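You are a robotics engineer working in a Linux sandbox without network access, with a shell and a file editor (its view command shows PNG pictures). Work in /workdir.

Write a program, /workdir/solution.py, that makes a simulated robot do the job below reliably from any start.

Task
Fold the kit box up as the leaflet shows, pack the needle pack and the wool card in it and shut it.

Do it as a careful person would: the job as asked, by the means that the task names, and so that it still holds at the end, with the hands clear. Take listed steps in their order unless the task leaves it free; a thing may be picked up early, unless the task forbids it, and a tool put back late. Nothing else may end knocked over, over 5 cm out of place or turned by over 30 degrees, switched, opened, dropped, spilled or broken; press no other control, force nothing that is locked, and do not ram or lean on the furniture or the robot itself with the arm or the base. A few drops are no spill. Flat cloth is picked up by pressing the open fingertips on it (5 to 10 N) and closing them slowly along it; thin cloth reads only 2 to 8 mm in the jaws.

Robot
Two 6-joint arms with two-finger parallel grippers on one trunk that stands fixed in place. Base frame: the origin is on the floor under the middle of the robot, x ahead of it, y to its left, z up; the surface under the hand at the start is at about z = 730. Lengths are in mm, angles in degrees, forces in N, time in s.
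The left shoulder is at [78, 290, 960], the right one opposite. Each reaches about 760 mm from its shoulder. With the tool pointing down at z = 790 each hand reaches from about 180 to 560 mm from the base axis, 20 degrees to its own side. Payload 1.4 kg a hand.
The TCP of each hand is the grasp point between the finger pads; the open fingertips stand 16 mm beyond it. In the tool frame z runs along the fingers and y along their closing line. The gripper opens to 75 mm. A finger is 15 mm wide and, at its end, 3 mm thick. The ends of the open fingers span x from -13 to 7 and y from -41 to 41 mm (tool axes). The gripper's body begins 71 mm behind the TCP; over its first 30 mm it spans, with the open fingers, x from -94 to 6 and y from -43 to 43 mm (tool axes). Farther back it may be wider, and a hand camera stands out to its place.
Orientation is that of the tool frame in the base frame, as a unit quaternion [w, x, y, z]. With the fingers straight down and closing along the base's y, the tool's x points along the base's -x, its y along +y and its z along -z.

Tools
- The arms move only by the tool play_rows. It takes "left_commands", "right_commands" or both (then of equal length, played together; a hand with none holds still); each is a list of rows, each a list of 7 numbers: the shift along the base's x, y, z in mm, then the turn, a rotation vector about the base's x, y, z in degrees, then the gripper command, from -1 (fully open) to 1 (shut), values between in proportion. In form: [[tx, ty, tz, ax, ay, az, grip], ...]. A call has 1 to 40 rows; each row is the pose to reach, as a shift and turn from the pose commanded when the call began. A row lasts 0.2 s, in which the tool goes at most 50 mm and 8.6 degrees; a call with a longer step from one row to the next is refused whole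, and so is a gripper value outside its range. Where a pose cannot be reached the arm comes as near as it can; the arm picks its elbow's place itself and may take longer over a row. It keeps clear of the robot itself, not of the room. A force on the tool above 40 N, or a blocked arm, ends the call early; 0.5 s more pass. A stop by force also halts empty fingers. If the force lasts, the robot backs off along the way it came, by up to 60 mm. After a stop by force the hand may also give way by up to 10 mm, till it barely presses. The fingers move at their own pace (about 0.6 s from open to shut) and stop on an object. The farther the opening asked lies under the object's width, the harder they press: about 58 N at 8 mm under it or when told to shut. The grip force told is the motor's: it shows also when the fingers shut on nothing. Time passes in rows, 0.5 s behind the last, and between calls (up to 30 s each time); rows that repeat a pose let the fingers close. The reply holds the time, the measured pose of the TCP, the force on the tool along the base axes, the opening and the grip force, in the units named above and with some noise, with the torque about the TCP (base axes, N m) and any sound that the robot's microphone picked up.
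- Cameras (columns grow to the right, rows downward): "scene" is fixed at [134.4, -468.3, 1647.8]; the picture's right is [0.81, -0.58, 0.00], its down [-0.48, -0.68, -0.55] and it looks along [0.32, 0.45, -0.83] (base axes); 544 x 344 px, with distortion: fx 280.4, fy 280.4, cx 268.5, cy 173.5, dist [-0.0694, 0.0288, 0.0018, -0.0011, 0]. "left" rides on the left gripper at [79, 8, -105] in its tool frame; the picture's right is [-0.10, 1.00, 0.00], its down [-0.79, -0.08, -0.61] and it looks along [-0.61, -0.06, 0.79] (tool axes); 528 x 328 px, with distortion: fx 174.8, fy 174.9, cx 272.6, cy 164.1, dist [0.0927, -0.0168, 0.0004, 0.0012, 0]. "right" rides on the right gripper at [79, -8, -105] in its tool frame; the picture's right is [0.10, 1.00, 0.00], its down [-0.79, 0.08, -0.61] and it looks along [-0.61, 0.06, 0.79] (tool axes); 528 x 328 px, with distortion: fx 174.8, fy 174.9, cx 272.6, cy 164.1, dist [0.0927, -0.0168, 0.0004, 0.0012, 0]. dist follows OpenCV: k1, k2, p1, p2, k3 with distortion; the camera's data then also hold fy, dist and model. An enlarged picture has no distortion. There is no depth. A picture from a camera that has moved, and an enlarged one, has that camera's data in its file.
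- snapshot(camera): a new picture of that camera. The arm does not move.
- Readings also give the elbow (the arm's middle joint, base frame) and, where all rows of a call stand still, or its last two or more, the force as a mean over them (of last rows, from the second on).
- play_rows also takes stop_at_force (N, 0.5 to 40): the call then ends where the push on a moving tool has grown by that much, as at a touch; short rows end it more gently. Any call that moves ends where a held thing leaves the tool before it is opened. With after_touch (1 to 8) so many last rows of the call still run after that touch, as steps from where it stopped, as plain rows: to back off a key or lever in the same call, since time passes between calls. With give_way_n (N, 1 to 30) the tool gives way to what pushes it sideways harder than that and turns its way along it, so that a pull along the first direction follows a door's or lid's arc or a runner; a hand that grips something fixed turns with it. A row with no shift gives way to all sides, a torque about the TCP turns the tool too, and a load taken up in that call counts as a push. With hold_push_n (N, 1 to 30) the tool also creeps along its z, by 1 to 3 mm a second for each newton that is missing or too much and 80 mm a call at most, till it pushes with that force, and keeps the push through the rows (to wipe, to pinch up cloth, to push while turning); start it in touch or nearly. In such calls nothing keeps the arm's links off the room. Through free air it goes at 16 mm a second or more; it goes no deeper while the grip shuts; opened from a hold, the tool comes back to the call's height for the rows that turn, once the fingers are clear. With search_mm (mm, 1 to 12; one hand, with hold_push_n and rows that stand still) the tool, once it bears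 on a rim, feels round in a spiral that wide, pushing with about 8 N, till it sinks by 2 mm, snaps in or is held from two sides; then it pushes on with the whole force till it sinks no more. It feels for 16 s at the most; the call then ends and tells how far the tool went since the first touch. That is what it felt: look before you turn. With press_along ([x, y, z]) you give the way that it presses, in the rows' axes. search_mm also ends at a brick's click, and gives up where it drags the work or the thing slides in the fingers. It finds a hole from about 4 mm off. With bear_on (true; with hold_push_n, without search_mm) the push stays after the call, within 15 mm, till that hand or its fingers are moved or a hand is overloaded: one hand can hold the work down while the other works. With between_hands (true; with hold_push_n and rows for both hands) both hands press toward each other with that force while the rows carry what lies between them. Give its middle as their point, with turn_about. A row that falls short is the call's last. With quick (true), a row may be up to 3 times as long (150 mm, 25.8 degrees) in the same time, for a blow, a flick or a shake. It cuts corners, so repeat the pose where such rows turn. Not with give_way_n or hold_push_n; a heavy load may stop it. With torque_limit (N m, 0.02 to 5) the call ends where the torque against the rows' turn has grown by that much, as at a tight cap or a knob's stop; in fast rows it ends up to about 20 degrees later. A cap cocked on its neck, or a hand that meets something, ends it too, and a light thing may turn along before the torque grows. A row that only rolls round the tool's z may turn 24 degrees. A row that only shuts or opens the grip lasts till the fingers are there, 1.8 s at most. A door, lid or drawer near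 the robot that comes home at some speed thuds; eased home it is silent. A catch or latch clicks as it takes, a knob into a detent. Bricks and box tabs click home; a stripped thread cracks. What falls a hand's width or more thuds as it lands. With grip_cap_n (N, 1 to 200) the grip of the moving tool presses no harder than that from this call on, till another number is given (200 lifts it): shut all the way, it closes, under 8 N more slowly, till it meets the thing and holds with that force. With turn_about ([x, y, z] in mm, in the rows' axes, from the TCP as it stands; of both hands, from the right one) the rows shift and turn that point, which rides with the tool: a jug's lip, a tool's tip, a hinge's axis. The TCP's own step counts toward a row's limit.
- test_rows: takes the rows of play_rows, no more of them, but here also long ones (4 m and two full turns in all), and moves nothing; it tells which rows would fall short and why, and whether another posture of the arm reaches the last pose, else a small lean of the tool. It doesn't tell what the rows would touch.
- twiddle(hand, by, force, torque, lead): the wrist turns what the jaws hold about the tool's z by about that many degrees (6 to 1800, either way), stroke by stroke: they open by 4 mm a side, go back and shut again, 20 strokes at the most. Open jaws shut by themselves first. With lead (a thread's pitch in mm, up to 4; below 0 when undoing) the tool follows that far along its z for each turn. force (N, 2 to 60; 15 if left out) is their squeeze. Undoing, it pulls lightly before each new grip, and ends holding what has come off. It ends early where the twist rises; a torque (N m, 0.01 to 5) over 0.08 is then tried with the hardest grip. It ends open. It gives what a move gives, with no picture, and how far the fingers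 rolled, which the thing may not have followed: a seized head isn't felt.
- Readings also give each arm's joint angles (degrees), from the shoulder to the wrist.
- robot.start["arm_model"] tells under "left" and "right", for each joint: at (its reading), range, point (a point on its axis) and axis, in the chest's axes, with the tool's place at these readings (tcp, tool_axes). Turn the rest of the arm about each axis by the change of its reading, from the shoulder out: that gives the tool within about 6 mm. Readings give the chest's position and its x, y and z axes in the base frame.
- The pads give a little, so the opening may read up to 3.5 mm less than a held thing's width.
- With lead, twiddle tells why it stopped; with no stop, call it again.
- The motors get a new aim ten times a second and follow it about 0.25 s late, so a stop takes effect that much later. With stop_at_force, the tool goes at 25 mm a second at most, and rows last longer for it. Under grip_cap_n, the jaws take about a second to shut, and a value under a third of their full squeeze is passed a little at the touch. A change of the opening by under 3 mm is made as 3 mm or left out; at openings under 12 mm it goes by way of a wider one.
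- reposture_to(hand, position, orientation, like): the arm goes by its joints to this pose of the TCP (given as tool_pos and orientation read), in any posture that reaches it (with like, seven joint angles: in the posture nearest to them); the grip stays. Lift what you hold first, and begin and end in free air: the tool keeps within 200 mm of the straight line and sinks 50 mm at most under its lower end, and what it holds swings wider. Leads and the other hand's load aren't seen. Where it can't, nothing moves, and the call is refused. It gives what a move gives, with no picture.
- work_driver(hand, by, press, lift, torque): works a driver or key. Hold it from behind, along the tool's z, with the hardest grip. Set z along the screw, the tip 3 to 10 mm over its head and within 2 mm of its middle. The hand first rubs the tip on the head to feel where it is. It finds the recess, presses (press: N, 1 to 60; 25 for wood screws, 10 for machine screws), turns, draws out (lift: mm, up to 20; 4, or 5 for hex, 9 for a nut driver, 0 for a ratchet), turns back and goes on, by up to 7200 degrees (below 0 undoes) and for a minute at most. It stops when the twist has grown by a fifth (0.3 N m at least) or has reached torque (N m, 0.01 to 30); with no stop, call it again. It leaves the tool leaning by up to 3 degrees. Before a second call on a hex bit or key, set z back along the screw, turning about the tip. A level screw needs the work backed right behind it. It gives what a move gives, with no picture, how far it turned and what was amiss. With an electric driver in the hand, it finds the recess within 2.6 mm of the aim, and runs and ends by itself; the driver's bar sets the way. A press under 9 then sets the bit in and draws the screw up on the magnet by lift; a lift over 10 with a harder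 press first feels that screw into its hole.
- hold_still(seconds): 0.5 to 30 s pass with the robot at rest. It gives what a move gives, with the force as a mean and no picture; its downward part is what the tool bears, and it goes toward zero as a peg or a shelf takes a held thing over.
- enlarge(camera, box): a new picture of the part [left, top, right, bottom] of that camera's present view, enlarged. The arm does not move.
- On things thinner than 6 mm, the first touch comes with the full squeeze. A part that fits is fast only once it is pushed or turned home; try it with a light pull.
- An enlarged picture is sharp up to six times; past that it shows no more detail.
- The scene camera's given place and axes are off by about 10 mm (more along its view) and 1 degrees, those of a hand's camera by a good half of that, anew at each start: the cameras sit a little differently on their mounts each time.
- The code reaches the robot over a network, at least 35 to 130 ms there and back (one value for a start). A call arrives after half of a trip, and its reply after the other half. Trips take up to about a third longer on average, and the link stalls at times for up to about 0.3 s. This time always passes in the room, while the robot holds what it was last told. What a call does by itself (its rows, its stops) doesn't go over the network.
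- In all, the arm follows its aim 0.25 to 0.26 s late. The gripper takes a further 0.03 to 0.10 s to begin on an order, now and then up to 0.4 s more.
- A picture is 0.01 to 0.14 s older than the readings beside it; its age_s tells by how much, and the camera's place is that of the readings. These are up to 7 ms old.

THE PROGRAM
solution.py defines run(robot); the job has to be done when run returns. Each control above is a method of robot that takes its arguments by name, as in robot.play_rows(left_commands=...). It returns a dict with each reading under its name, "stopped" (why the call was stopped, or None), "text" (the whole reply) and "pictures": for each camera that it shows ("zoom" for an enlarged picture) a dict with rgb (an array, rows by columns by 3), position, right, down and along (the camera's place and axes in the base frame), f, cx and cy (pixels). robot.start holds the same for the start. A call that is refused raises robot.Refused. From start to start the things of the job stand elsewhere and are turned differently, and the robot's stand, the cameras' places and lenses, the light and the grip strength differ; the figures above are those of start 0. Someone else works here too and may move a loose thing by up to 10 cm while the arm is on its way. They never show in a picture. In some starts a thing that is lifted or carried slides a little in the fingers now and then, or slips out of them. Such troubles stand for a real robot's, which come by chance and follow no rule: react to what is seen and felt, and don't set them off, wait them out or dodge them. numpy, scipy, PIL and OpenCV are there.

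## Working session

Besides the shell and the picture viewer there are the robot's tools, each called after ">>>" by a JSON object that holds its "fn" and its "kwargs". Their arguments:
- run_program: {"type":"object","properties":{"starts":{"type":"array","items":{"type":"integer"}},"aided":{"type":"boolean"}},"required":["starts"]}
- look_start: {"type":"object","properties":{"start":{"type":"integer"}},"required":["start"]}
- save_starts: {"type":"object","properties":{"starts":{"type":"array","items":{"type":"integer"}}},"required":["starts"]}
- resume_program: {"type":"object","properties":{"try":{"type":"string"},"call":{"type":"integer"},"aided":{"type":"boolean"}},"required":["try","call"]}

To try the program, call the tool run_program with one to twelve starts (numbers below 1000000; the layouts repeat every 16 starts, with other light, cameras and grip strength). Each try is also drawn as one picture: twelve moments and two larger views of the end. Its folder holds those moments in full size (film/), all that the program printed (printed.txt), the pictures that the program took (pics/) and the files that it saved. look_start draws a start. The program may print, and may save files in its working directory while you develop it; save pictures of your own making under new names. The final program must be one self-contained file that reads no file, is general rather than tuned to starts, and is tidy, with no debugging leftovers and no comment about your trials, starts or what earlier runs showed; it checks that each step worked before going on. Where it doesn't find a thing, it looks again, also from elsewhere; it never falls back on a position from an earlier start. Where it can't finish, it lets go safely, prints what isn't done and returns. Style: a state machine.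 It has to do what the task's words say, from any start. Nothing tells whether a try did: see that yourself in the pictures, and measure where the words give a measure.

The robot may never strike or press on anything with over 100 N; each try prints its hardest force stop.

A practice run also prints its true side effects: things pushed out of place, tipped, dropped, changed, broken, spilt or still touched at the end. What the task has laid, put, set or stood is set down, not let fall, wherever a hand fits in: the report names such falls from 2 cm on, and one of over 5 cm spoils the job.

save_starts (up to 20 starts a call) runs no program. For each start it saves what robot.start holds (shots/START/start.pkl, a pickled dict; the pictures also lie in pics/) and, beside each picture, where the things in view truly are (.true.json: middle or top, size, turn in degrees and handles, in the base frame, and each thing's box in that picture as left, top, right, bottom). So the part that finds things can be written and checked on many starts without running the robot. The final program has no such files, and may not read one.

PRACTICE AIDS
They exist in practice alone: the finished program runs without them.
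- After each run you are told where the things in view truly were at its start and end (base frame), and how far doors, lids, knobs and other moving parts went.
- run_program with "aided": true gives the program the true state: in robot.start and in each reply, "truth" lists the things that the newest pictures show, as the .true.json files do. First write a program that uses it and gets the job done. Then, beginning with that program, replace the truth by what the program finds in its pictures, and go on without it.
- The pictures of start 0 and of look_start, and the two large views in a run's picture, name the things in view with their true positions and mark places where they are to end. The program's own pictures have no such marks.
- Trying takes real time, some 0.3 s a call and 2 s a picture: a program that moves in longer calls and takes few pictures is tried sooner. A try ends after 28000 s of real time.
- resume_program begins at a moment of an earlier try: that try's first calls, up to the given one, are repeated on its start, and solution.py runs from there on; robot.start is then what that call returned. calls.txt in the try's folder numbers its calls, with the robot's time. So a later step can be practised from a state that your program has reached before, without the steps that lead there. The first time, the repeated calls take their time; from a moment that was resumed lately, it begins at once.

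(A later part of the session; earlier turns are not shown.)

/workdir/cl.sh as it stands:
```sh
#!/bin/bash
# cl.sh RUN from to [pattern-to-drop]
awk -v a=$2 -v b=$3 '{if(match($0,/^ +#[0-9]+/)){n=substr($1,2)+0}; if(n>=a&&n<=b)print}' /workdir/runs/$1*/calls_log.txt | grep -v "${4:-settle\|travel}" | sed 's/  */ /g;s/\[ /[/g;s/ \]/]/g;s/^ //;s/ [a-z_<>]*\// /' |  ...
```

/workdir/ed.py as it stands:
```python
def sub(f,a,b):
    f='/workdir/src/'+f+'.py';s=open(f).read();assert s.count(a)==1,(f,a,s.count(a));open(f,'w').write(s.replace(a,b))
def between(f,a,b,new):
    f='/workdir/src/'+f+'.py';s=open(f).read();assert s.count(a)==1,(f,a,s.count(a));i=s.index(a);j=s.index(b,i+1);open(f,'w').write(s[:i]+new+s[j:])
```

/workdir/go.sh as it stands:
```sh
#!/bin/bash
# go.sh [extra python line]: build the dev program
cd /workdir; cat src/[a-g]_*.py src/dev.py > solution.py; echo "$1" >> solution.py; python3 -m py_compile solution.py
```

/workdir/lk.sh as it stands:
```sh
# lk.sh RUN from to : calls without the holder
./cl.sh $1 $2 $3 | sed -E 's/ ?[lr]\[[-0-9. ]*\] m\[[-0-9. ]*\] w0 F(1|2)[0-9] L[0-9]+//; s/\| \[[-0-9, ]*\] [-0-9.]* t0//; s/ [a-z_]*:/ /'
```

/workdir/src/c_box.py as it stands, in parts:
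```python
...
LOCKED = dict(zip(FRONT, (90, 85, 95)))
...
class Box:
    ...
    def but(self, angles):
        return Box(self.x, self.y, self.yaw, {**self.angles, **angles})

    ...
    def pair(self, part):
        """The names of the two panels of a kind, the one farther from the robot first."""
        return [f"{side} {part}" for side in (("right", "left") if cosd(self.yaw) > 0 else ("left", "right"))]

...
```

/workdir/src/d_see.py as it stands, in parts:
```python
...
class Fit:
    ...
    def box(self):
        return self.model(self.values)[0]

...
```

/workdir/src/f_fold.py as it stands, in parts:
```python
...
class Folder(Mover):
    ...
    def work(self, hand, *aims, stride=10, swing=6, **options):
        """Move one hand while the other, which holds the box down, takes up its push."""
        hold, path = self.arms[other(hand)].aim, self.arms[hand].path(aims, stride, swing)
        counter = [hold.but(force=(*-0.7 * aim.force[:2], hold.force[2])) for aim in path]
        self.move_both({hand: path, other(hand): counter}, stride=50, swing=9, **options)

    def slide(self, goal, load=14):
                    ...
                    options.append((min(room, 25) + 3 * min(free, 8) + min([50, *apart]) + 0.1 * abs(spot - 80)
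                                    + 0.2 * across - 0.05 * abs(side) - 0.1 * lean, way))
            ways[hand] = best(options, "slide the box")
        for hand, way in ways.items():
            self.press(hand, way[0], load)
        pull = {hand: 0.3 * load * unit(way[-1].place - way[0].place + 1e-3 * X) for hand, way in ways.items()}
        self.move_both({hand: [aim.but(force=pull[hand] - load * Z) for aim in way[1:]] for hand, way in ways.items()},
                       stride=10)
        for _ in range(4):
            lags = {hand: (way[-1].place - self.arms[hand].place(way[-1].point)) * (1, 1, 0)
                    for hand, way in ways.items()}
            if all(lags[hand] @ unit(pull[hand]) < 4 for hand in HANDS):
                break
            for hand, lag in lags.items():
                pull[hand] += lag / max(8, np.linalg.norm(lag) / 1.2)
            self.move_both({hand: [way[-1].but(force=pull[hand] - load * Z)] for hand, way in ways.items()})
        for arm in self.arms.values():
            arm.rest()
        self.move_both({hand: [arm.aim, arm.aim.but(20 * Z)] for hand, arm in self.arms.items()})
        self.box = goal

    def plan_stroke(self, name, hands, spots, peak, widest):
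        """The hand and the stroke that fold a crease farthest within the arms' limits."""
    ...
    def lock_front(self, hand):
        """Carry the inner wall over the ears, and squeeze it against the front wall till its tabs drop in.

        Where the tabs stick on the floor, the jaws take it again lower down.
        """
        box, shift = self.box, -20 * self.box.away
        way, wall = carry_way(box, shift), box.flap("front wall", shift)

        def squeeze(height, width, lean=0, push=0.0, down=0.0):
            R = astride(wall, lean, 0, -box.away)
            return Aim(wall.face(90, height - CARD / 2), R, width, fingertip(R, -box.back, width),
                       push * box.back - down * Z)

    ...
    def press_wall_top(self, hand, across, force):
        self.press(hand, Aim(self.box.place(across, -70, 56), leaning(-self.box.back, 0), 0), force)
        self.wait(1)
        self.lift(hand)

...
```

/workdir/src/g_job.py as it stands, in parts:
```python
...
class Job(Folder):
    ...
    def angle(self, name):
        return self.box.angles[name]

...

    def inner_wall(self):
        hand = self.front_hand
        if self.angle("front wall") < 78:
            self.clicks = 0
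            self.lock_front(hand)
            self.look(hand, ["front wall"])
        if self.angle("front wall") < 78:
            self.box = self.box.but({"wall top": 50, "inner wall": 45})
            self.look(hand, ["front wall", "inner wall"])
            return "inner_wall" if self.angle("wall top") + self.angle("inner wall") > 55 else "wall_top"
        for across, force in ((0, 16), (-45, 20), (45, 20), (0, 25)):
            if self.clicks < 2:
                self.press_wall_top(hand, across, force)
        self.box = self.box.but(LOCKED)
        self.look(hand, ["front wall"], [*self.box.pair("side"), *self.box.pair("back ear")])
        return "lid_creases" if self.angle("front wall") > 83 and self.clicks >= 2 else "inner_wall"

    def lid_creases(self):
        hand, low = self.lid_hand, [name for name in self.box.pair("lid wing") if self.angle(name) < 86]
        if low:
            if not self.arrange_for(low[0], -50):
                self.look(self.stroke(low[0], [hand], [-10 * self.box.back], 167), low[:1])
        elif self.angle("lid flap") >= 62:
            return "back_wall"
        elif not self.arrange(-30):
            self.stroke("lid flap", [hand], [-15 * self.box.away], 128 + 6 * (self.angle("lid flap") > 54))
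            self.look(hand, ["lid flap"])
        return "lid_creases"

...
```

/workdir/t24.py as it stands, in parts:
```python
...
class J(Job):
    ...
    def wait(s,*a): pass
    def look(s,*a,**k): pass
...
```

```bash
cd /workdir; ./lk.sh 082 607 660; echo; ./lk.sh 082 735 850 | cut -c1-150
```

```text
#614 1230 r[-21.4 -129.3 103.1] m[1.4 0.5 1.2] w47 F1 L4  fw=48 iw=16 wt=30
#616 1475 r[-21.2 -114.7 72.8] m[1.2 1. -0.1] w47 F1 L4  fw=48 iw=17 wt=30
#617 1475 r[-20.3 -84.9 79.6] m[0.3 -0. 0.5] w47 F2 L5  fw=68 iw=21 wt=31
#618 1475 r[-21. -65.2 76.] m[1. 1.3 1.4] w47 F2 L4  fw=80 iw=24 wt=35
#619 1475 r[-20.8 -49.9 67.1] m[0.8 2.3 1.7] w47 F4 L13  fw=90 iw=29 wt=42
#620 1475 r[-20.7 -46.9 57.7] m[0.7 2.3 2.2] w47 F4 L17  fw=90 iw=36 wt=52
#621 1475 r[-20.9 -47.3 45.] m[0.9 2.3 0.6] w47 F6 L23  fw=91 iw=44 wt=67
#622 1475 r[-20.6 -55.6 34.3] m[0.6 3.5 -2.3] w47 F6 L26  fw=88 iw=48 wt=88
#623 1480 r[-20.5 -78.4 28.] m[0.5 0.4 4.] w49 F5 L24  fw=90 iw=33 wt=68
#624 1480 r[-21.1 -77.8 29.9] m[1.1 -0.2 0.1] w46 F6 L22  fw=90 iw=35 wt=74
#625 1480 r[-21. -77.3 29.4] m[1. -0.7 -5.4] w43 F7 L24  fw=90 iw=39 wt=82
NOTE 1480 row 1 (right hand): the held thing left the tool; the comma
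#626 1480 l[-0.8 48.8 3.1] m[0.8 1.2 -0.1] w0 F1 L75 r[-21.2 -79.9 23.3] m[1.2 1.9 -6.3] w37 F1 L24  fw=90 iw=46 wt=92
#627 1480 r[-20.9 -77.8 22.3] m[0.9 -0.2 -5.3] w37 F8 L22  fw=90 iw=45 wt=92
NOTE 1480 row 1 (right hand): the held thing left the tool; the comma
#628 1480 l[-0.1 48.1 3.2] m[0.1 1.9 -0.2] w0 F0 L79 r[-21.6 -78.8 15.8] m[1.6 0.8 -3.8] w29 F1 L19  fw=90 iw=53 wt=98
#629 1480 r[-21.6 -77.3 12.7] m[1.6 -0.7 -0.7] w29 F6 L16  fw=90 iw=55 wt=98
#630 1480 r[-21.4 -76.3 13.3] m[1.4 -1.7 -2.3] w23 F6 L11  fw=89 iw=64 wt=96
#631 1481 r[-21.1 -78.1 13.6] m[1.1 0.1 -4.6] w9 F3 L7  fw=90 iw=109 wt=72
#632 1482 r[-21.2 -78.5 13.6] m[1.2 0.5 -4.6] w8 F5 L7  fw=90 iw=108 wt=72
#633 1483 r[-20.9 -78.8 13.5] m[0.9 0.8 -4.5] w9 F6 L10  fw=90 iw=108 wt=72
#634 1484 r[-21.1 -78.9 13.2] m[1.1 0.9 -4.2] w9 F3 L10  fw=90 iw=108 wt=73
#635 1488 r[-20.1 -79.9 13.4] m[0.1 1.9 -2.4] w30 F0 L1  fw=90 iw=108 wt=70
#636 1053 r[-20.1 -79.9 13.5] m[0.1 1.9 -2.5] w30 F1 L1  fw=90 iw=108 wt=70
#637 1054 r[-18.6 -79.3 74.3] m[-1.4 1.3 1.7] w30 F2 L8  fw=90 iw=108 wt=70
#638 1048 l[-1.1 49.5 69.5] m[1.1 0.5 3.5] w0 F1 L12 r[-18.4 -79.1 74.3] m[-1.6 1.1 1.7] w30 F1 L8  fw=90 iw=108 wt=70
lock_front #607-638
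see r (406,-50,2) err[5.7 0.7 0.2] fw=89/90 q0.93/341/2
#650 1230  fw=90 iw=108 wt=70
#651 1495  fw=90 iw=108 wt=70
#652 1048 r[1.9 -69.6 96.8] m[-1.9 -0.4 -0.8] w0 F1 L7  fw=90 iw=108 wt=70
#656 1230  fw=90 iw=107 wt=70
#657 1495  fw=90 iw=107 wt=70
#658 1048 r[-44.7 -71. 95.9] m[-0.3 1. 0.1] w0 F1 L8  fw=90 iw=107 wt=70

#737 1230  fw=89 iw=101 wt=72
#738 1495  fw=89 iw=101 wt=72
#739 1048 r[-44.1 -67.7 99.6] m[-0.9 -2.3 -3.6] w0 F1 L6  fw=89 iw=101 wt=72
#742 1230  fw=89 iw=100 wt=73
#743 1495  fw=89 iw=99 wt=73
#744 1048 r[44. -70.9 93.5] m[1. 0.9 2.5] w0 F2 L10  fw=89 iw=99 wt=73
#750 1230  fw=89 iw=98 wt=74
#751 1495  fw=89 iw=98 wt=74
#752 1048 r[-0.9 -71.9 97.1] m[0.9 1.9 -1.1] w0 F1 L9  fw=89 iw=98 wt=74
see r (406,-51,2) err[5.7 0.1 0.2] fw=88/89 rs=90/88 ls=90/90 rbe=96/91 lbe=90/91 q0.97/344/2
STATE inner_wall 756 1531.5
#759 1230  fw=89 iw=97 wt=74
#760 1495  fw=89 iw=96 wt=75
#761 1048 r[-0.1 -71.3 95.2] m[0.1 1.3 0.8] w0 F1 L8  fw=89 iw=96 wt=75
#767 1230  fw=89 iw=96 wt=75
#768 1495  fw=89 iw=95 wt=76
#769 1048 r[-46.6 -70.1 96.2] m[1.6 0.1 -0.2] w0 F1 L7  fw=52 iw=63 wt=53
#774 1230  fw=53 iw=70 wt=51
#775 1495  fw=53 iw=70 wt=51
#776 1048 r[45.2 -68.6 101.1] m[-0.2 -1.4 -5.1] w0 F2 L7  fw=52 iw=63 wt=51
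#782 1230  fw=52 iw=75 wt=47
#783 1495  fw=53 iw=75 wt=47
#784 1048 r[-0. -67. 97.3] m[0. -3. -1.3] w0 F2 L7  fw=52 iw=63 wt=50
see r (405,-48,2) err[5.3 3.9 -0.] fw=47/52 rs=89/87 ls=90/90 rbe=96/91 lbe=90/91 q0.83/308/2
STATE inner_wall 789 1584.4
#797 1230 r[-23.9 -99.2 77.3] m[3.9 -2.3 1.6] w46 F1 L3  fw=52 iw=63 wt=50
#803 1475 r[-22.7 -62.2 51.9] m[2.7 -24.3 -27.3] w47 F14 L48  fw=91 iw=34 wt=63
#804 1475 r[-23.1 -61.6 52.1] m[3.1 -18.3 -26.6] w47 F16 L49  fw=91 iw=34 wt=63
#805 1475 r[-23. -61.2 52.] m[3. -15.1 -27.2] w47 F19 L52  fw=91 iw=34 wt=63
#806 1475 r[-22.7 -60.3 51.8] m[2.7 -11.9 -27.4] w47 F20 L51  fw=91 iw=34 wt=63
#807 1475 r[-22.7 -60.2 51.7] m[2.7 -12. -27.3] w47 F22 L52  fw=91 iw=34 wt=63
#808 1475 r[-22.6 -60.3 51.7] m[2.6 -11.9 -27.2] w47 F19 L53  fw=91 iw=34 wt=63
#809 1475 r[-22.7 -60.3 51.6] m[2.7 -11.9 -27.1] w47 F19 L54  fw=91 iw=34 wt=63
#810 1480 r[-22.1 -78. 27.1] m[2.1 -0. 4.9] w50 F16 L27  fw=91 iw=49 wt=51
NOTE 1480 row 3 (right hand): the held thing left the tool; the comma
#811 1480 l[0. 51.4 2.6] m[-0. -1.4 0.4] w0 F1 L67 r[-22.3 -80.1 39.] m[2.3 2.1 -9.] w46 F4 L42  fw=91 iw=53 wt=48
#812 1480 r[-22.5 -77.5 37.3] m[2.5 -0.5 -7.3] w46 F21 L39  fw=91 iw=53 wt=48
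#813 1480 r[-22.5 -75.7 44.6] m[2.5 -2.3 -20.6] w44 F26 L52  fw=92 iw=57 wt=44
#814 1480 r[-22.3 -73.4 46.] m[2.3 -4.6 -29.] w43 F30 L61  fw=92 iw=64 wt=38
#815 1480 r[-24.2 -71.6 44.5] m[4.2 -6.4 -32.5] w42 F32 L67  fw=92 iw=70 wt=32
#816 1480 r[-22.6 -66.7 45.7] m[2.6 -11.3 -34.7] w42 F30 L61  fw=92 iw=76 wt=27
#817 1481 r[-22.8 -64.6 46.1] m[2.8 -13.4 -37.1] w35 F29 L57  fw=92 iw=106
#818 1482 r[-22.9 -64.9 46.1] m[2.9 -13.1 -37.1] w35 F29 L57  fw=92 iw=108
#819 1483 r[-22.9 -65.2 45.9] m[2.9 -12.8 -36.9] w36 F29 L61  fw=90 iw=95 wt=11
#820 1484 r[-22.4 -65.8 45.9] m[2.4 -12.2 -36.9] w36 F29 L61  fw=90 iw=91 wt=16
#821 1480 r[-21.9 -75.7 46.9] m[1.9 -2.3 -32.9] w36 F27 L55  fw=91 iw=90 wt=16
#822 1480 r[-23.4 -76. 43.9] m[3.4 -2. -36.9] w37 F32 L68  fw=91 iw=90 wt=16
#823 1480 r[-22.2 -70.4 46.5] m[2.2 -7.6 -39.5] w36 F30 L62  fw=91 iw=93 wt=13
#824 1481 r[-22.4 -66.2 46.9] m[2.4 -11.8 -37.9] w31 F29 L57  fw=92 iw=106
#825 1482 r[-22.3 -66.6 46.8] m[2.3 -11.4 -37.8] w31 F29 L57  fw=91 iw=109
#826 1483 r[-22.4 -67.2 46.3] m[2.4 -10.8 -37.3] w32 F30 L61  fw=90 iw=97 wt=11
#827 1484 r[-22.1 -67.1 46.] m[2.1 -10.9 -37.] w32 F30 L61  fw=90 iw=92 wt=16
#828 1480 r[-20.6 -76.4 47.4] m[0.6 -1.6 -33.4] w35 F25 L55  fw=91 iw=80 wt=27
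#829 1480 r[-21.7 -76.8 44.6] m[1.7 -1.2 -37.6] w35 F34 L68  fw=91 iw=81 wt=27
#830 1480 r[-21.1 -70.9 46.3] m[1.1 -7.1 -39.3] w34 F31 L61  fw=91 iw=88 wt=20
#831 1481 r[-21.2 -68.6 46.8] m[1.2 -9.4 -37.8] w27 F29 L57  fw=91 iw=110
#832 1482 r[-20.8 -69.3 47.1] m[0.8 -8.7 -38.1] w25 F29 L57  fw=91 iw=112
#833 1483 r[-21.1 -69.8 46.4] m[1.1 -8.2 -37.4] w27 F30 L61  fw=90 iw=100 wt=12
#834 1484 r[-20.8 -69.7 46.4] m[0.8 -8.3 -37.4] w27 F30 L61  fw=90 iw=95 wt=17
#835 1480 r[-18.8 -77.4 45.] m[-1.2 -0.6 -31.] w34 F25 L53  fw=91 iw=88 wt=25
#836 1480 r[-19.8 -77.6 42.6] m[-0.2 -0.4 -35.6] w34 F31 L67  fw=91 iw=87 wt=27
#837 1480 r[-19.3 -72.3 43.] m[-0.7 -5.7 -36.] w31 F28 L58  fw=91 iw=106 wt=11
#838 1481 r[-19.4 -69.5 43.] m[-0.6 -8.5 -34.] w25 F28 L53  fw=91 iw=119
#839 1482 r[-19.3 -70.4 43.] m[-0.7 -7.6 -34.] w23 F27 L53  fw=91 iw=122
#840 1483 r[-18.8 -70.5 41.4] m[-1.2 -7.5 -32.4] w25 F27 L57  fw=91 iw=106 wt=19
#841 1484 r[-18.9 -70.2 40.4] m[-1.1 -7.8 -31.4] w25 F27 L56  fw=91 iw=101 wt=26
#842 1488 r[-23. -74.2 2.9] m[3. -3.8 8.1] w30 F4 L9  fw=88 iw=105 wt=53
#843 1053 r[-23. -74.2 2.8] m[3. -3.8 8.2] w30 F3 L9  fw=88 iw=105 wt=53
#844 1054 r[-23.6 -75.3 47.9] m[3.6 -2.7 28.1] w30 F1 L15  fw=86 iw=87 wt=36
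#845 1048 l[0.5 52.5 70.5] m[-0.5 -2.5 2.5] w0 F1 L13 r[-23.9 -75.6 48.6] m[3.9 -2.4 27.4] w30 F1 L15  fw=82 iw=87 wt=37
lock_front #789-845
```

```bash
cd /workdir; for d in runs/080_start0 runs/080_start2 runs/081_start3 runs/081_start5 runs/083*; do echo $d; awk '/STATE inner_wall/{f=1} /STATE lid_creases/{f=0} f' $d/calls_log.txt | grep -E 'lock_front|press_wall|NOTE|press' | sed -E 's/ ?[lr]\[[-0-9. ]*\] m\[[-0-9. ]*\] w0 F(1|2)[0-9] L[0-9]+//; s/\| \[[-0-9, ]*\] [-0-9.]* t0//; s/ [a-z_\/]*:/ /' | awk '/w2[0-9] /{g=1} g' | head -24 | cut -c1-130; done; ls runs/083*; ls runs/083*/pics | tail -5
```

```text
runs/080_start0
   #606 1454 l[-5.2 51.7 -1.8] m[ 5.2 -1.7  4.8] w0 F15 r[-22.7 -76.4  20.3] m[ 2.7 -1.6 -8.3] w28 F7  fw=90 iw=53 wt=95
   #607 1455 l[-5.2 51.7 -1.8] m[ 5.2 -1.7  4.8] w0 F15 r[-22.1 -74.7  19. ] m[ 2.1 -3.3 -8. ] w22 F5  fw=90 iw=61 wt=96
   #608 1456 l[-5.3 51.6 -2.2] m[ 5.3 -1.6  5.2] w0 F16 r[-21.9 -76.7  20.3] m[ 1.9 -1.3 -9.3] w8 F4  fw=90 iw=110 wt=70
   #609 1457 l[-5.3 51.6 -2.2] m[ 5.3 -1.6  5.2] w0 F15 r[-21.9 -77.8  18.7] m[ 1.9 -0.2 -9.7] w10 F7  fw=90 iw=104 wt=77
   #610 1458 l[-5.3 51.6 -2.2] m[ 5.3 -1.6  5.2] w0 F16 r[-22.  -77.7  18.6] m[ 2.  -0.3 -9.6] w9 F8  fw=90 iw=103 wt=78
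   #611 1459 l[-5.6 52.1 -2.4] m[ 5.6 -2.1  5.4] w0 F15 r[-20.4 -79.2  16.3] m[ 0.4  1.2 -5.3] w30 F1  fw=90 iw=102 wt=78
   #612 1051 l[-5.5 51.8 -2.3] m[ 5.5 -1.8  5.3] w0 F15 r[-20.4 -79.1  16.3] m[ 0.4  1.1 -5.3] w30 F1  fw=90 iw=102 wt=78
   #613 1052 l[-5.4 52.  -2.3] m[ 5.4 -2.   5.3] w0 F15 r[-19.5 -78.2  76.1] m[-0.5  0.2 -0.1] w30 F1  fw=90 iw=102 wt=78
   #614 1046 l[-0.3 46.6 71.9] m[0.3 3.4 1.1] w0 F1 r[-19.4 -78.2  76.2] m[-0.6  0.2 -0.2] w30 F1  fw=90 iw=102 wt=78
  lock_front #587-614
   #621 1028 r[  0.4 -69.4  67.3] m[-0.4 -0.6 -3.3] w0 F1  fw=90 iw=102 wt=78
   #622 418 r[ -1.3 -71.4  62.2] m[1.3 1.4 1.8] w0 F1  fw=90 iw=102 wt=78
   #623 418 r[ -0.9 -71.6  62. ] m[0.9 1.6 2. ] w0 F2  fw=90 iw=102 wt=78
   #624 418 r[  1.1 -70.1  67. ] m[-1.1  0.1 -3. ] w0 F1  fw=90 iw=102 wt=78
   #625 418 r[ -0.  -69.2  62. ] m[ 0.  -0.8  2. ] w0 F3  fw=90 iw=102 wt=78
  NOTE 1224  heard: click, click
   #626 1224 r[ -1.1 -69.   50.9] m[ 1.1 -1.   5.1] w0 F13  fw=90 iw=98 wt=81
   #627 1466 r[ -1.1 -69.   50.9] m[ 1.1 -1.   5.1] w0 F13  fw=90 iw=98 wt=81
   #628 1046 r[ -1.2 -69.1  94.6] m[ 1.2 -0.9  1.4] w0 F1  fw=90 iw=98 wt=81
runs/080_start2
   #732 1454 l[-15.1  46.8   4.1] m[ 0.1  3.2 -1.1] w0 F1 r[-22.7 -78.6  17.6] m[ 2.7  0.6 -5.6] w29 F1  fw=90 iw=52 wt=98
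   #733 1454 l[-14.6  51.2  -1.2] m[-0.4 -1.2  4.2] w0 F18 r[-22.5 -77.4  14.7] m[ 2.5 -0.6 -2.7] w29 F7  fw=90 iw=53 wt=98
   #734 1455 l[-14.8  51.3  -1.3] m[-0.2 -1.3  4.3] w0 F18 r[-22.1 -76.3  15. ] m[ 2.1 -1.7 -4. ] w22 F6  fw=89 iw=63 wt=96
   #735 1456 l[-15.   51.7  -1.2] m[ 0.  -1.7  4.2] w0 F19 r[-22.1 -78.2  15.3] m[ 2.1  0.2 -4.3] w9 F7  fw=90 iw=110 wt=70
  NOTE 1457  heard: click, click
   #736 1457 l[-14.7  51.9  -1.3] m[-0.3 -1.9  4.3] w0 F18 r[-21.7 -79.9  13.6] m[ 1.7  1.9 -4.6] w9 F11  fw=90 iw=100 wt=80
   #737 1458 l[-15.   51.7  -1.3] m[-0.  -1.7  4.3] w0 F19 r[-21.7 -79.8  13.6] m[ 1.7  1.8 -4.6] w9 F11  fw=90 iw=100 wt=80
   #738 1459 l[-14.8  52.   -1.4] m[-0.2 -2.   4.4] w0 F20 r[-20.7 -79.9  14.3] m[ 0.7  1.9 -3.3] w30 F1  fw=90 iw=99 wt=80
   #739 1051 l[-14.8  52.   -1.4] m[-0.2 -2.   4.4] w0 F20 r[-20.8 -79.9  14.2] m[ 0.8  1.9 -3.2] w30 F2  fw=90 iw=99 wt=80
   #740 1052 l[-14.7  52.   -1.3] m[-0.3 -2.   4.3] w0 F17 r[-22.  -81.2  69.1] m[2.  3.2 6.9] w30 F1  fw=90 iw=99 wt=80
   #741 1046 l[-18.3  51.1  64.6] m[ 3.3 -1.1  8.4] w0 F1 r[-22.2 -81.2  69.9] m[2.2 3.2 6.1] w30 F1  fw=90 iw=98 wt=80
  lock_front #710-741
runs/081_start3
   #622 1474 l[ 21.1 -76.6  21.9] m[-1.1 -1.4 -9.9] w28 F7 L19  fw=90 iw=49 wt=98
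   #623 1475 l[ 21.3 -74.5  20.4] m[-1.3 -3.5 -9.4] w22 F4 L12  fw=90 iw=60 wt=97
   #624 1476 l[ 21.  -76.5  21.7] m[ -1.   -1.5 -10.7] w9 F5 L9  fw=90 iw=109 wt=71
  NOTE 1477  heard: click, click
   #625 1477 l[ 20.5 -78.1  17.8] m[-0.5  0.1 -8.8] w9 F8 L19  fw=90 iw=100 wt=80
   #626 1478 l[ 20.5 -78.1  17.7] m[-0.5  0.1 -8.7] w9 F7 L19  fw=90 iw=100 wt=80
   #627 1479 l[ 17.7 -77.8  15.4] m[ 2.3 -0.2 -4.4] w30 F1 L2  fw=90 iw=99 wt=80
   #628 1053 l[ 17.5 -77.7  15.2] m[ 2.5 -0.3 -4.2] w30 F1 L2  fw=90 iw=99 wt=80
   #629 1054 l[ 19.1 -78.1  75.1] m[0.9 0.1 0.9] w30 F1 L10  fw=90 iw=99 wt=80
   #630 1048 l[ 18.9 -78.   75.1] m[1.1 0.  0.9] w30 F1 L10 r[ 6.4 49.7 68. ] m[-6.4  0.3  5. ] w0 F1 L15  fw=90 iw=99 wt=80
  lock_front #600-630
runs/081_start5
   #574 1474 l[ 21.5 -81.3  22.7] m[ -1.5   3.3 -10.7] w28 F1 L20 r[ 0.4 47.9  3.3] m[-0.4  2.1 -0.3] w0 F1 L84  fw=90 iw=48 wt=98
   #575 1474 l[ 21.1 -80.1  21.6] m[-1.1  2.1 -9.6] w29 F6 L19  fw=90 iw=48 wt=98
   #576 1475 l[ 20.9 -78.8  21.8] m[ -0.9   0.8 -10.8] w21 F5 L14  fw=90 iw=60 wt=97
   #577 1476 l[ 20.6 -76.7  22.4] m[ -0.6  -1.3 -11.4] w15 F7 L9  fw=90 iw=91 wt=76
  NOTE 1477  heard: click, click
   #578 1477 l[ 19.9 -80.6  16.4] m[ 0.1  2.6 -7.4] w9 F10 L17  fw=90 iw=100 wt=80
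   #579 1478 l[ 19.7 -80.6  16.4] m[ 0.3  2.6 -7.4] w9 F10 L17  fw=90 iw=100 wt=80
   #580 1479 l[ 17.9 -80.2  15.5] m[ 2.1  2.2 -4.5] w30 F0 L2  fw=90 iw=99 wt=80
   #581 1053 l[ 17.7 -80.1  15.4] m[ 2.3  2.1 -4.4] w30 F1 L2  fw=90 iw=99 wt=80
   #582 1054 l[ 16.  -80.2  77.1] m[ 4.   2.2 -1.1] w30 F2 L7  fw=90 iw=99 wt=80
   #583 1048 l[ 15.9 -80.1  77.1] m[ 4.1  2.1 -1.1] w30 F1 L7 r[ 4.  52.2 69. ] m[-4.  -2.2  4. ] w0 F1 L14  fw=90 iw=99 wt=80
  lock_front #552-583
runs/083_start7
   #667 1480 r[-19.5 -75.9  10.4] m[-0.5 -2.1  1.6] w29 F5 L14  fw=90 iw=77 wt=79
  NOTE 1480 row 1 (right hand): the held thing left the tool; the comma
   #668 1480 l[-0.4 50.2  3. ] m[ 0.4 -0.2  0. ] w0 F2 L79 r[-19.2 -77.8   6.8] m[-0.8 -0.2  4.2] w20 F1 L10  fw=89 iw=95 wt=73
   #669 1480 r[-18.8 -76.8   6.2] m[-1.2 -1.2  4.8] w20 F2 L9  fw=89 iw=94 wt=73
   #670 1481 r[-19.  -77.    6.9] m[-1.  -1.   2.1] w8 F2 L6  fw=90 iw=110 wt=70
   #671 1482 r[-18.9 -77.1   6.9] m[-1.1 -0.9  2.1] w8 F2 L6  fw=90 iw=110 wt=70
   #672 1483 r[-18.9 -77.2   6.6] m[-1.1 -0.8  2.4] w9 F3 L5  fw=90 iw=110 wt=71
   #673 1484 r[-18.9 -77.2   6.6] m[-1.1 -0.8  2.4] w9 F4 L5  fw=90 iw=110 wt=71
   #674 1488 r[-21.  -78.1   7.2] m[1.  0.1 3.8] w30 F1 L7  fw=90 iw=107 wt=72
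   #675 1053 r[-20.5 -78.6   7.3] m[0.5 0.6 3.7] w30 F1 L7  fw=90 iw=106 wt=73
   #676 1054 r[-15.9 -75.8  73.6] m[-4.1 -2.2  2.4] w30 F1 L8  fw=90 iw=106 wt=73
   #677 1048 l[-1.9 52.  67.8] m[ 1.9 -2.   5.2] w0 F1 L14 r[-15.7 -75.7  73.7] m[-4.3 -2.3  2.3] w30 F2 L8  fw=90 iw=105 wt=74
  lock_front #646-677
   #687 1030 r[ -2.2 -69.8  64.5] m[ 2.2 -0.2 -0.5] w0 F2 L7  fw=90 iw=105 wt=74
   #688 418 r[  0.6 -68.9  64. ] m[-0.6 -1.1  0. ] w0 F0 L6  fw=90 iw=105 wt=74
  NOTE 1230  heard: click, click
   #689 1230  fw=90 iw=98 wt=81
   #690 1495  fw=90 iw=98 wt=81
   #691 1048 r[  1.5 -68.6  95.9] m[-1.5 -1.4  0.1] w0 F1 L8  fw=90 iw=98 wt=81
calls.txt
calls_log.txt
film
film.png
log.txt
p0684.pkl
p0686.pkl
p0693.pkl
p0695.pkl
pics
printed.txt
solution.py
st_1351.0.pkl
st_1432.1.pkl
748_right.png
756_right.json
756_right.png
758_right.json
758_right.png
```

```bash
cd /workdir; sed -n 1466,1482p runs/081_start3/solution.py; for s in 1 4 6 7 8 9; do echo $s;  awk '/STATE inner_wall/{f=1} /lock_front #/{if(f)exit} f' runs/081_start$s/calls_log.txt | sed -E 's/ ?[lr]\[[-0-9. ]*\] m\[[-0-9. ]*\] w0 F[0-9]+ L[0-9]+//; s/\| \[[-0-9, ]*\] [-0-9.]* t0//; s/ [a-z_\/]*:/ /' | grep -E ' 147[5-9] ' | cut -c1-130; done
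```

```text
        before = way[0].but(-15 * box.back)
        self.travel(hand, self.above(hand, before))
        self.hold(other(hand), [box.place(x, 50, CARD) for x in (-15, 0, 15)], [*way, squeeze(12, 20)], 16)
        self.approach(hand, before)
        for aim in way:
            self.work(hand, aim)
        for step in ((32, 50, 28, 4.5), (30, 47, 15, 4.5), (24, 43, 4, 4), (17, 37, 0, 3), (12, 29, 0, 2)):
            self.work(hand, squeeze(*step, 1.5), grip_cap_n=25)
        self.work(hand, squeeze(11, 20, push=2))
        self.work(hand, squeeze(11, 10, push=1).but(width=0), grip_cap_n=200)
        self.work(hand, squeeze(9, 10, push=1, down=3).but(width=0), grip_cap_n=5)
        self.wait(1)
        self.work(hand, squeeze(11, 10).but(width=30), grip_cap_n=200)
        self.box = box.but(LOCKED)
        self.let_go(hand, 30, 65)
        self.lift(other(hand), 70)
1
   #581 1475 r[-22.3 -77.4  20.3] m[ 2.3 -0.6 -9.3] w21 F5 L13  fw=90 iw=61 wt=96
   #582 1476 r[-22.2 -76.3  21. ] m[  2.2  -1.7 -10. ] w14 F6 L9  fw=90 iw=95 wt=74
   #583 1477 r[-22.4 -77.1  20. ] m[  2.4  -0.9 -11. ] w15 F11 L22  fw=89 iw=93 wt=76
   #584 1478 r[-22.5 -77.1  20. ] m[  2.5  -0.9 -11. ] w15 F10 L22  fw=89 iw=93 wt=76
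   #585 1479 r[-20.3 -76.6  20.2] m[ 0.3 -1.4 -9.2] w30 F3 L7  fw=88 iw=80 wt=76
4
   #622 1475 r[-20.5 -73.5  19.8] m[ 0.5 -4.5 -8.8] w21 F6 L9  fw=90 iw=60 wt=97
   #623 1476 r[-20.6 -73.1  19.8] m[ 0.6 -4.9 -8.8] w14 F6 L7  fw=90 iw=96 wt=74
   #624 1477 r[-20.7 -73.8  19. ] m[  0.7  -4.2 -10. ] w14 F10 L22  fw=89 iw=96 wt=75
   #625 1478 r[-20.7 -73.8  19. ] m[  0.7  -4.2 -10. ] w14 F10 L22  fw=89 iw=96 wt=75
   #626 1479 r[-17.3 -77.4  17. ] m[-2.7 -0.6 -6. ] w30 F1 L5  fw=88 iw=86 wt=77
6
   #628 1475 r[-21.3 -74.7  19.1] m[ 1.3 -3.3 -8.1] w22 F5 L10  fw=90 iw=61 wt=97
   #629 1476 r[-21.1 -73.7  19.7] m[ 1.1 -4.3 -8.7] w14 F6 L7  fw=90 iw=94 wt=75
   #630 1477 r[-21.4 -74.4  18.6] m[ 1.4 -3.6 -9.6] w15 F11 L21  fw=89 iw=93 wt=76
   #631 1478 r[-21.3 -74.4  18.6] m[ 1.3 -3.6 -9.6] w15 F9 L21  fw=89 iw=93 wt=76
   #632 1479 r[-17.8 -74.9  17.3] m[-2.2 -3.1 -6.3] w30 F1 L8  fw=88 iw=82 wt=75
7
   #628 1475 r[-20.1 -76.7  21.9] m[  0.1  -1.3 -10.9] w21 F7 L14  fw=90 iw=61 wt=97
   #629 1476 r[-19.8 -75.4  22.5] m[ -0.2  -2.6 -11.5] w14 F6 L9  fw=90 iw=94 wt=75
   #630 1477 r[-20.  -76.8  21.9] m[ -0.   -1.2 -12.9] w13 F11 L24  fw=89 iw=98 wt=74
   #631 1478 r[-19.8 -77.1  21.8] m[ -0.2  -0.9 -12.8] w13 F11 L24  fw=89 iw=98 wt=74
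   #632 1479 r[-16.9 -78.5  19. ] m[-3.1  0.5 -8. ] w30 F1 L5  fw=88 iw=86 wt=74
8
   #685 1475 l[ 23.6 -77.7  21.8] m[ -3.6  -0.3 -10.8] w21 F6 L15  fw=90 iw=59 wt=98
   #686 1476 l[ 23.  -75.9  21.9] m[ -3.   -2.1 -10.9] w16 F7 L10  fw=90 iw=89 wt=78
   #687 1477 l[ 23.6 -76.9  21.5] m[ -3.6  -1.1 -12.5] w16 F11 L24  fw=89 iw=90 wt=78
   #688 1478 l[ 23.5 -77.   21.5] m[ -3.5  -1.  -12.5] w16 F12 L24  fw=89 iw=90 wt=78
   #689 1479 l[ 18.4 -75.7  18.9] m[ 1.6 -2.3 -7.9] w31 F2 L8  fw=88 iw=74 wt=78
9
   #632 1475 r[-21.8 -75.1  19.4] m[ 1.8 -2.9 -8.4] w22 F5 L11  fw=90 iw=62 wt=96
   #633 1476 r[-21.2 -73.7  20. ] m[ 1.2 -4.3 -9. ] w16 F5 L7  fw=90 iw=90 wt=77
   #634 1477 r[-21.7 -74.5  18.9] m[ 1.7 -3.5 -9.9] w15 F11 L22  fw=89 iw=92 wt=77
   #635 1478 r[-21.7 -74.5  18.9] m[ 1.7 -3.5 -9.9] w15 F11 L22  fw=89 iw=92 wt=77
   #636 1479 r[-19.5 -74.7  18.3] m[-0.5 -3.3 -7.3] w31 F3 L7  fw=88 iw=82 wt=76
```

```bash
cd /workdir; ./lk.sh 082 866 893 | cut -c1-150
```

```text
#869 1475 r[-21.1 -85.9 65.7] m[1.1 1.3 -0.7] w46 F1 L2  fw=53 iw=69 wt=27
#870 1475 r[-21.1 -70.1 62.3] m[1.1 2. 0.4] w46 F2 L5  fw=65 iw=72 wt=32
#871 1475 r[-21.7 -57.8 53.2] m[1.7 3.7 2.3] w46 F1 L14  fw=71 iw=79 wt=38
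#872 1475 r[-21.5 -51.2 45.] m[1.5 5.5 1.1] w46 F3 L18  fw=76 iw=84 wt=40
#873 1475 r[-21.2 -51.5 43.1] m[1.2 4.2 -2.6] w46 F4 L25  fw=77 iw=85 wt=39
#874 1475 r[-21.1 -52.6 42.1] m[1.1 0.8 -9.7] w46 F6 L33  fw=77 iw=89 wt=36
#875 1475 r[-21. -52.7 41.7] m[1. 0.6 -9.7] w47 F6 L36  fw=78 iw=90 wt=35
#876 1480 r[-22.1 -81.1 24.3] m[2.1 3.1 7.7] w49 F5 L27 | [399, -38] 3.0 t3 fw=76 iw=90 wt=32
NOTE 1480 row 3 (right hand): the held thing left the tool; the comma
#877 1480 l[-1.4 47.7 4.2] m[1.4 2.3 -1.2] w0 F0 L67 r[-22.6 -83.3 24.3] m[2.6 5.3 5.7] w46 F1 L26 | [399, -39] 3.0 t2 fw=82 iw=93 wt=35
#878 1480 r[-22.8 -80.7 23.8] m[2.8 2.7 6.2] w46 F6 L24 | [399, -38] 3.0 t2 fw=82 iw=92 wt=35
NOTE 1480 row 2 (right hand): the held thing left the tool; the comma
#879 1480 l[-1.1 47. 2.9] m[1.1 3. 0.1] w0 F1 L69 r[-23.1 -82.9 18.2] m[3.1 4.9 5.8] w43 F0 L26  fw=85 iw=92 wt=40
#880 1480 r[-23. -80.4 18.4] m[3. 2.4 5.6] w44 F5 L23  fw=87 iw=92 wt=39
#881 1480 r[-23.4 -81.5 15.1] m[3.4 3.5 1.9] w37 F5 L20  fw=87 iw=112 wt=29
NOTE 1480 row 1 (right hand): the held thing left the tool; the comma
#882 1480 l[-0.5 45.8 3.2] m[0.5 4.2 -0.2] w0 F1 L77 r[-24. -82.6 8.2] m[4. 4.6 3.8] w28 F1 L13  fw=89 iw=110 wt=46
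#883 1480 r[-23.8 -81.1 7.2] m[3.8 3.1 4.8] w28 F4 L11  fw=89 iw=110 wt=46
#884 1480 r[-23.1 -81.1 5.3] m[3.1 3.1 5.7] w19 F1 L10  fw=90 iw=116 wt=52
#885 1481 r[-23.3 -81.1 5.5] m[3.3 3.1 3.5] w8 F1 L9  fw=91 iw=122 wt=58
#886 1482 r[-23. -81.4 5.6] m[3. 3.4 3.4] w8 F2 L9  fw=90 iw=122 wt=58
#887 1483 r[-23. -81.6 5.2] m[3. 3.6 3.8] w9 F2 L6  fw=90 iw=120 wt=60
#888 1484 r[-23. -81.6 5.1] m[3. 3.6 3.9] w9 F2 L6  fw=90 iw=119 wt=60
#889 1488 r[-22.3 -79.8 6.7] m[2.3 1.8 4.3] w30 F2 L10  fw=89 iw=108 wt=55
#890 1053 r[-22.2 -79.7 6.7] m[2.2 1.7 4.3] w30 F1 L10  fw=89 iw=108 wt=55
#891 1054 r[-18.3 -80.8 75.2] m[-1.7 2.8 0.8] w30 F2 L9  fw=53 iw=71 wt=27
#892 1048 l[-1.8 49. 70.4] m[1.8 1. 2.6] w0 F1 L12 r[-18.3 -81.2 75.6] m[-1.7 3.2 0.4] w30 F2 L8  fw=53 iw=71 wt=27
lock_front #858-892
```

```bash
cd /workdir; cat > /tmp/e.py <<'EOF'
from ed import *
between('f_fold','        for _ in range(4):\n            for step in steps:','        self.work(hand, squeeze(11, 10).but(width=30)','''        for _ in range(4):
            for step in steps:
                self.work(hand, squeeze(*step), grip_cap_n=25)
            self.work(hand, squeeze(steps[-1][0], 10, push=1, down=1).but(width=0), grip_cap_n=200)
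            self.wait(1)
            for cap in (200, 5):
                self.work(hand, squeeze(7, 10, push=1, down=9).but(width=0), grip_cap_n=cap)
            self.wait(1)
            if self.clicks >= 2:
                break
            steps = [(14, 34, 0, 2.5, 0), (7, 34, 0, 2.5, 2.5), (7, 22, 0, 2, 2.5)]
            if self.arms[hand].width < 11.5:
                steps = [(10, 17, 0, 1, 0), (25, 17, 0, 1, 0)]
''')
sub('f_fold','''"""Carry the inner wall over the ears, and squeeze it against the front wall till its tabs drop in.

        Where the tabs stick on the floor, the jaws take it again lower down.
''','''"""Carry the inner wall over the ears, squeeze it against the front wall, and drag it down till its tabs click.

        Where the tabs stick short of their slots, the jaws take it again lower down; where they stay out, higher up.
''')
between('g_job','    def inner_wall(self):','    def lid_creases','''    def inner_wall(self):
        hand = self.front_hand
        if self.angle("front wall") < 78:
            self.clicks = 0
            self.lock_front(hand)
        elif self.clicks < 2:
            self.press_wall_top(hand, (45, 0, -45)[self.visits["inner_wall"] % 3], 22)
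        self.look(hand, ["front wall"], [*self.box.pair("side"), *self.box.pair("back ear")])
        if self.angle("front wall") >= 78:
            self.box = self.box.but({**LOCKED, "front wall": self.angle("front wall")})
            return "lid_creases" if self.angle("front wall") > 83 and self.clicks >= 2 else "inner_wall"
        self.box = self.box.but({"wall top": 48, "inner wall": 55})
        self.look(hand, ["front wall", "inner wall"])
        return "inner_wall" if self.angle("wall top") + self.angle("inner wall") > 55 else "wall_top"

''')
EOF
cat ed.py; python3 /tmp/e.py; grep -n "def lock_front" -A45 src/f_fold.py | tail -28; ./go.sh "STOP_AT='lid_creases';MAXV={'inner_wall':2}"
```

```text
def sub(f,a,b):
    f='/workdir/src/'+f+'.py';s=open(f).read();assert s.count(a)==1,(f,a,s.count(a));open(f,'w').write(s.replace(a,b))
def between(f,a,b,new):
    f='/workdir/src/'+f+'.py';s=open(f).read();assert s.count(a)==1,(f,a,s.count(a));i=s.index(a);j=s.index(b,i+1);open(f,'w').write(s[:i]+new+s[j:])
358-            self.work(hand, aim)
359-        steps = [(32, 50, 28, 4.5, 1.5), (30, 47, 15, 4.5, 1.8), (24, 43, 4, 4, 2.5), (17, 37, 0, 3, 3.5),
360-                 (12, 29, 0, 2, 4), (11, 20, 0, 2, 3)]
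361-        for _ in range(4):
362-            for step in steps:
363-                self.work(hand, squeeze(*step), grip_cap_n=25)
364-            self.work(hand, squeeze(steps[-1][0], 10, push=1, down=1).but(width=0), grip_cap_n=200)
365-            self.wait(1)
366-            for cap in (200, 5):
367-                self.work(hand, squeeze(7, 10, push=1, down=9).but(width=0), grip_cap_n=cap)
368-            self.wait(1)
369-            if self.clicks >= 2:
370-                break
371-            steps = [(14, 34, 0, 2.5, 0), (7, 34, 0, 2.5, 2.5), (7, 22, 0, 2, 2.5)]
372-            if self.arms[hand].width < 11.5:
373-                steps = [(10, 17, 0, 1, 0), (25, 17, 0, 1, 0)]
374-        self.work(hand, squeeze(11, 10).but(width=30), grip_cap_n=200)
375-        self.box = box.but(LOCKED)
376-        self.let_go(hand, 30, 65)
377-        self.lift(other(hand), 70)
378-
379-    def press_wall_top(self, hand, across, force):
380-        self.press(hand, Aim(self.box.place(across, -70, 56), leaning(-self.box.back, 0), 0), force)
381-        self.wait(1)
382-        self.lift(hand)
383-
384-    def lift_lid(self, hand):
385-        """Raise the lid by its near wing, so that the back wall's crease begins to give."""
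```

>>> {"fn": "resume_program", "kwargs": {"try": "081_start7", "call": 607, "aided": true}}

```text
start 7: the program ran to its end; ended at 1344 s after 37 calls; force stops 0; side effects: none; picture: runs/084_start7/film.png
truly, at the start (base frame, mm): kit box middle [437.0, -26.0, 731.0], turned -3.0 degrees; needle pack middle [560.0, -330.0, 740.0], turned 102.0 degrees; kit box inside top [438.0, -24.0, 733.0], turned -3.0 degrees; wool card middle [488.0, 358.0, 739.0], turned -7.0 degrees; kit box left front ear middle [320.0, -122.0, 731.0], turned to -0.0 degrees (shut 90.0, open 0.0); kit box left side middle [325.0, -20.0, 731.0], turned to -0.0 degrees (shut 90.0, open 0.0); kit box left back ear middle [331.0, 82.0, 731.0], turned to 0.0 degrees (shut 90.0, open 0.0); kit box front wall middle [432.0, -128.0, 731.0], turned to -0.0 degrees (shut 90.0, open 0.0); kit box wall top middle [430.0, -157.0, 731.0], turned to -0.0 degrees (shut 90.0, open 0.0); kit box left lid wing middle [347.0, 182.0, 731.0], turned to 0.0 degrees (shut 90.0, open 0.0); kit box inner wall middle [429.0, -185.0, 731.0], turned to -0.0 degrees (shut 90.0, open 0.0); kit box back wall middle [443.0, 76.0, 731.0], turned to -0.0 degrees (shut 90.0, open 0.0); kit box lid middle [449.0, 173.0, 731.0], turned to 0.0 degrees (shut 90.0, open 0.0); kit box lid flap middle [454.0, 265.0, 731.0], turned to 0.0 degrees (shut 90.0, open 0.0); kit box right front ear middle [544.0, -135.0, 731.0], turned to -0.0 degrees (shut 90.0, open 0.0); kit box right side middle [549.0, -32.0, 731.0], turned to -0.0 degrees (shut 90.0, open 0.0)
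truly, at the end (base frame, mm): kit box middle [400.0, -51.0, 731.0], turned 2.0 degrees; needle pack middle [560.0, -330.0, 740.0], turned 102.0 degrees; kit box inside top [400.0, -49.0, 733.0], turned 2.0 degrees; wool card middle [488.0, 358.0, 739.0], turned -7.0 degrees; kit box left side middle [314.0, -54.0, 757.0], turned to 90.1 degrees (shut 90.0, open 0.0); kit box wall top middle [403.0, -124.0, 783.0], turned to 82.0 degrees (shut 90.0, open 0.0); kit box inner wall middle [403.0, -121.0, 758.0], turned to 97.2 degrees (shut 90.0, open 0.0); kit box front wall middle [404.0, -128.0, 757.0], turned to 89.5 degrees (shut 90.0, open 0.0); kit box left back ear middle [340.0, 19.0, 757.0], turned to 91.0 degrees (shut 90.0, open 0.0); kit box right side middle [487.0, -48.0, 757.0], turned to 88.8 degrees (shut 90.0, open 0.0); kit box right back ear middle [456.0, 24.0, 758.0], turned to 91.4 degrees (shut 90.0, open 0.0); kit box back wall middle [396.0, 51.0, 732.0], turned to 0.1 degrees (shut 90.0, open 0.0); kit box left lid wing middle [291.0, 147.0, 732.0], turned to 0.4 degrees (shut 90.0, open 0.0); kit box lid middle [392.0, 148.0, 732.0], turned to -0.2 degrees (shut 90.0, open 0.0); kit box right lid wing middle [494.0, 155.0, 732.0], turned to 0.5 degrees (shut 90.0, open 0.0); kit box lid flap middle [389.0, 240.0, 732.0], turned to 0.4 degrees (shut 90.0, open 0.0)
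truly, parts that move: kit box left front ear turns from 90 (shut) to 0 (open) degrees: -0 at the start, -0 to 91.7 on the way, 89.6 at the end; kit box left side turns from 90 (shut) to 0 (open) degrees: -0 at the start, -0 to 90.1 on the way, 90.1 at the end; kit box left back ear turns from 90 (shut) to 0 (open) degrees: 0 at the start, 0 to 91 on the way, 91 at the end; kit box front wall turns from 90 (shut) to 0 (open) degrees: -0 at the start, -0 to 90.5 on the way, 89.5 at the end; kit box wall top turns from 90 (shut) to 0 (open) degrees: -0 at the start, -0 to 97.9 on the way, 82 at the end; kit box left lid wing turns from 90 (shut) to 0 (open) degrees: 0 at the start, 0 to 0.4 on the way, 0.4 at the end; kit box inner wall turns from 90 (shut) to 0 (open) degrees: -0 at the start, -0 to 109.5 on the way, 97.2 at the end; kit box back wall turns from 90 (shut) to 0 (open) degrees: -0 at the start, -0 to 0.3 on the way, 0.1 at the end
```

```bash
cd /workdir; ./lk.sh 084 628 660 | cut -c1-150; python3 sm.py 081 | sed -n '/start3/,/start4/p' | cut -c1-200 | tail -22
```

```text
#628 1480 r[-21.7 -76.5 15.9] m[1.7 -1.5 -4.9] w22 F7 L13  fw=89 iw=64 wt=96
#629 1481 r[-21.2 -78.7 16.8] m[1.2 0.7 -5.8] w9 F3 L8  fw=90 iw=110 wt=71
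#630 1482 r[-21.2 -78.8 16.7] m[1.2 0.8 -5.7] w8 F4 L8  fw=90 iw=109 wt=71
#631 1484 r[-21.4 -79.5 15.3] m[1.4 1.5 -8.3] w8 F16 L35  fw=90 iw=109 wt=71
NOTE 1484 heard: click, click
#632 1484 r[-20.8 -80.6 6.8] m[0.8 2.6 0.2] w9 F10 L27  fw=90 iw=98 wt=82
#633 1485 r[-21. -80.5 5.7] m[1. 2.5 1.3] w9 F8 L26  fw=90 iw=98 wt=83
#634 1491 r[-26.4 -84.6 8.1] m[6.4 6.6 2.9] w30 F1 L10  fw=90 iw=97 wt=82
#635 1053 r[-26.2 -84.5 8.] m[6.2 6.5 3.] w30 F0 L10  fw=90 iw=97 wt=82
#636 1054 r[-18.6 -80.7 77.8] m[-1.4 2.7 -1.8] w30 F1 L5  fw=90 iw=97 wt=82
#637 1048 l[0.1 48.5 72.7] m[-0.1 1.5 0.3] w0 F1 L10 r[-18.5 -80.7 77.9] m[-1.5 2.7 -1.9] w30 F1 L5  fw=90 iw=97 wt=82
lock_front #607-637
see r (405,-50,2) err[5.4 0.6 0.2] fw=89/90 rs=92/89 ls=91/90 rbe=96/91 lbe=90/91 q0.99/342/2
== lid_creases #644 t=1343.6 real=31 [400, -51] 2.0 t0 fw=90 iw=97 lbe=91 lfe=90 ls=90 rbe=91 rfe=90 rs=89 wt=82
STATE lid_creases 644 1343.6
END lid_creases #644 t=1343.6 real=31 [400, -51] 2.0 t0 fw=90 iw=97 lbe=91 lfe=90 ls=90 rbe=91 rfe=90 rs=89 wt=82 ([488.0, 358.0, 739.0], -7.0) ([560.
081_start3 edge310 make_: sides:body,sli3,ls5,swes2,F402,rs6 ears:sli,fole4 front:iw2,pulf wall_:benw inner:clickclick,locf lid_c:sli3,llw4,rlw4,lf3 back_:lifl,swel pack:tra5,OUT3 shut:shul | err [4. 
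    T 1 the robot stopped a move@sides:1819/arrange_for:1812/arrange:1802/slide:1272
    T 1 the robot stopped a move@sides:1822/stroke:1321
    END None #1119 t=2301.5 real=1064 [428, 14] 177.0 t0 bw=88 fw=90 iw=98 lbe=90 lfe=90 llw=97 ls=90 l=95 lf=85 rbe=90 rfe=90 rlw=89 rs=90 wt=81 ([436.0, 40.0, 742.0], 176.0) ([431.0, -39.0, 743.0], 
081_start4 edge195 make_:sho sides:sli3,rs5,swes2,ls5 ears:sli2,fole4 front:iw3,pulf wall_:benw inner:locf | err [-9.  5.] sd [0.9 1.6] q 0.66
```

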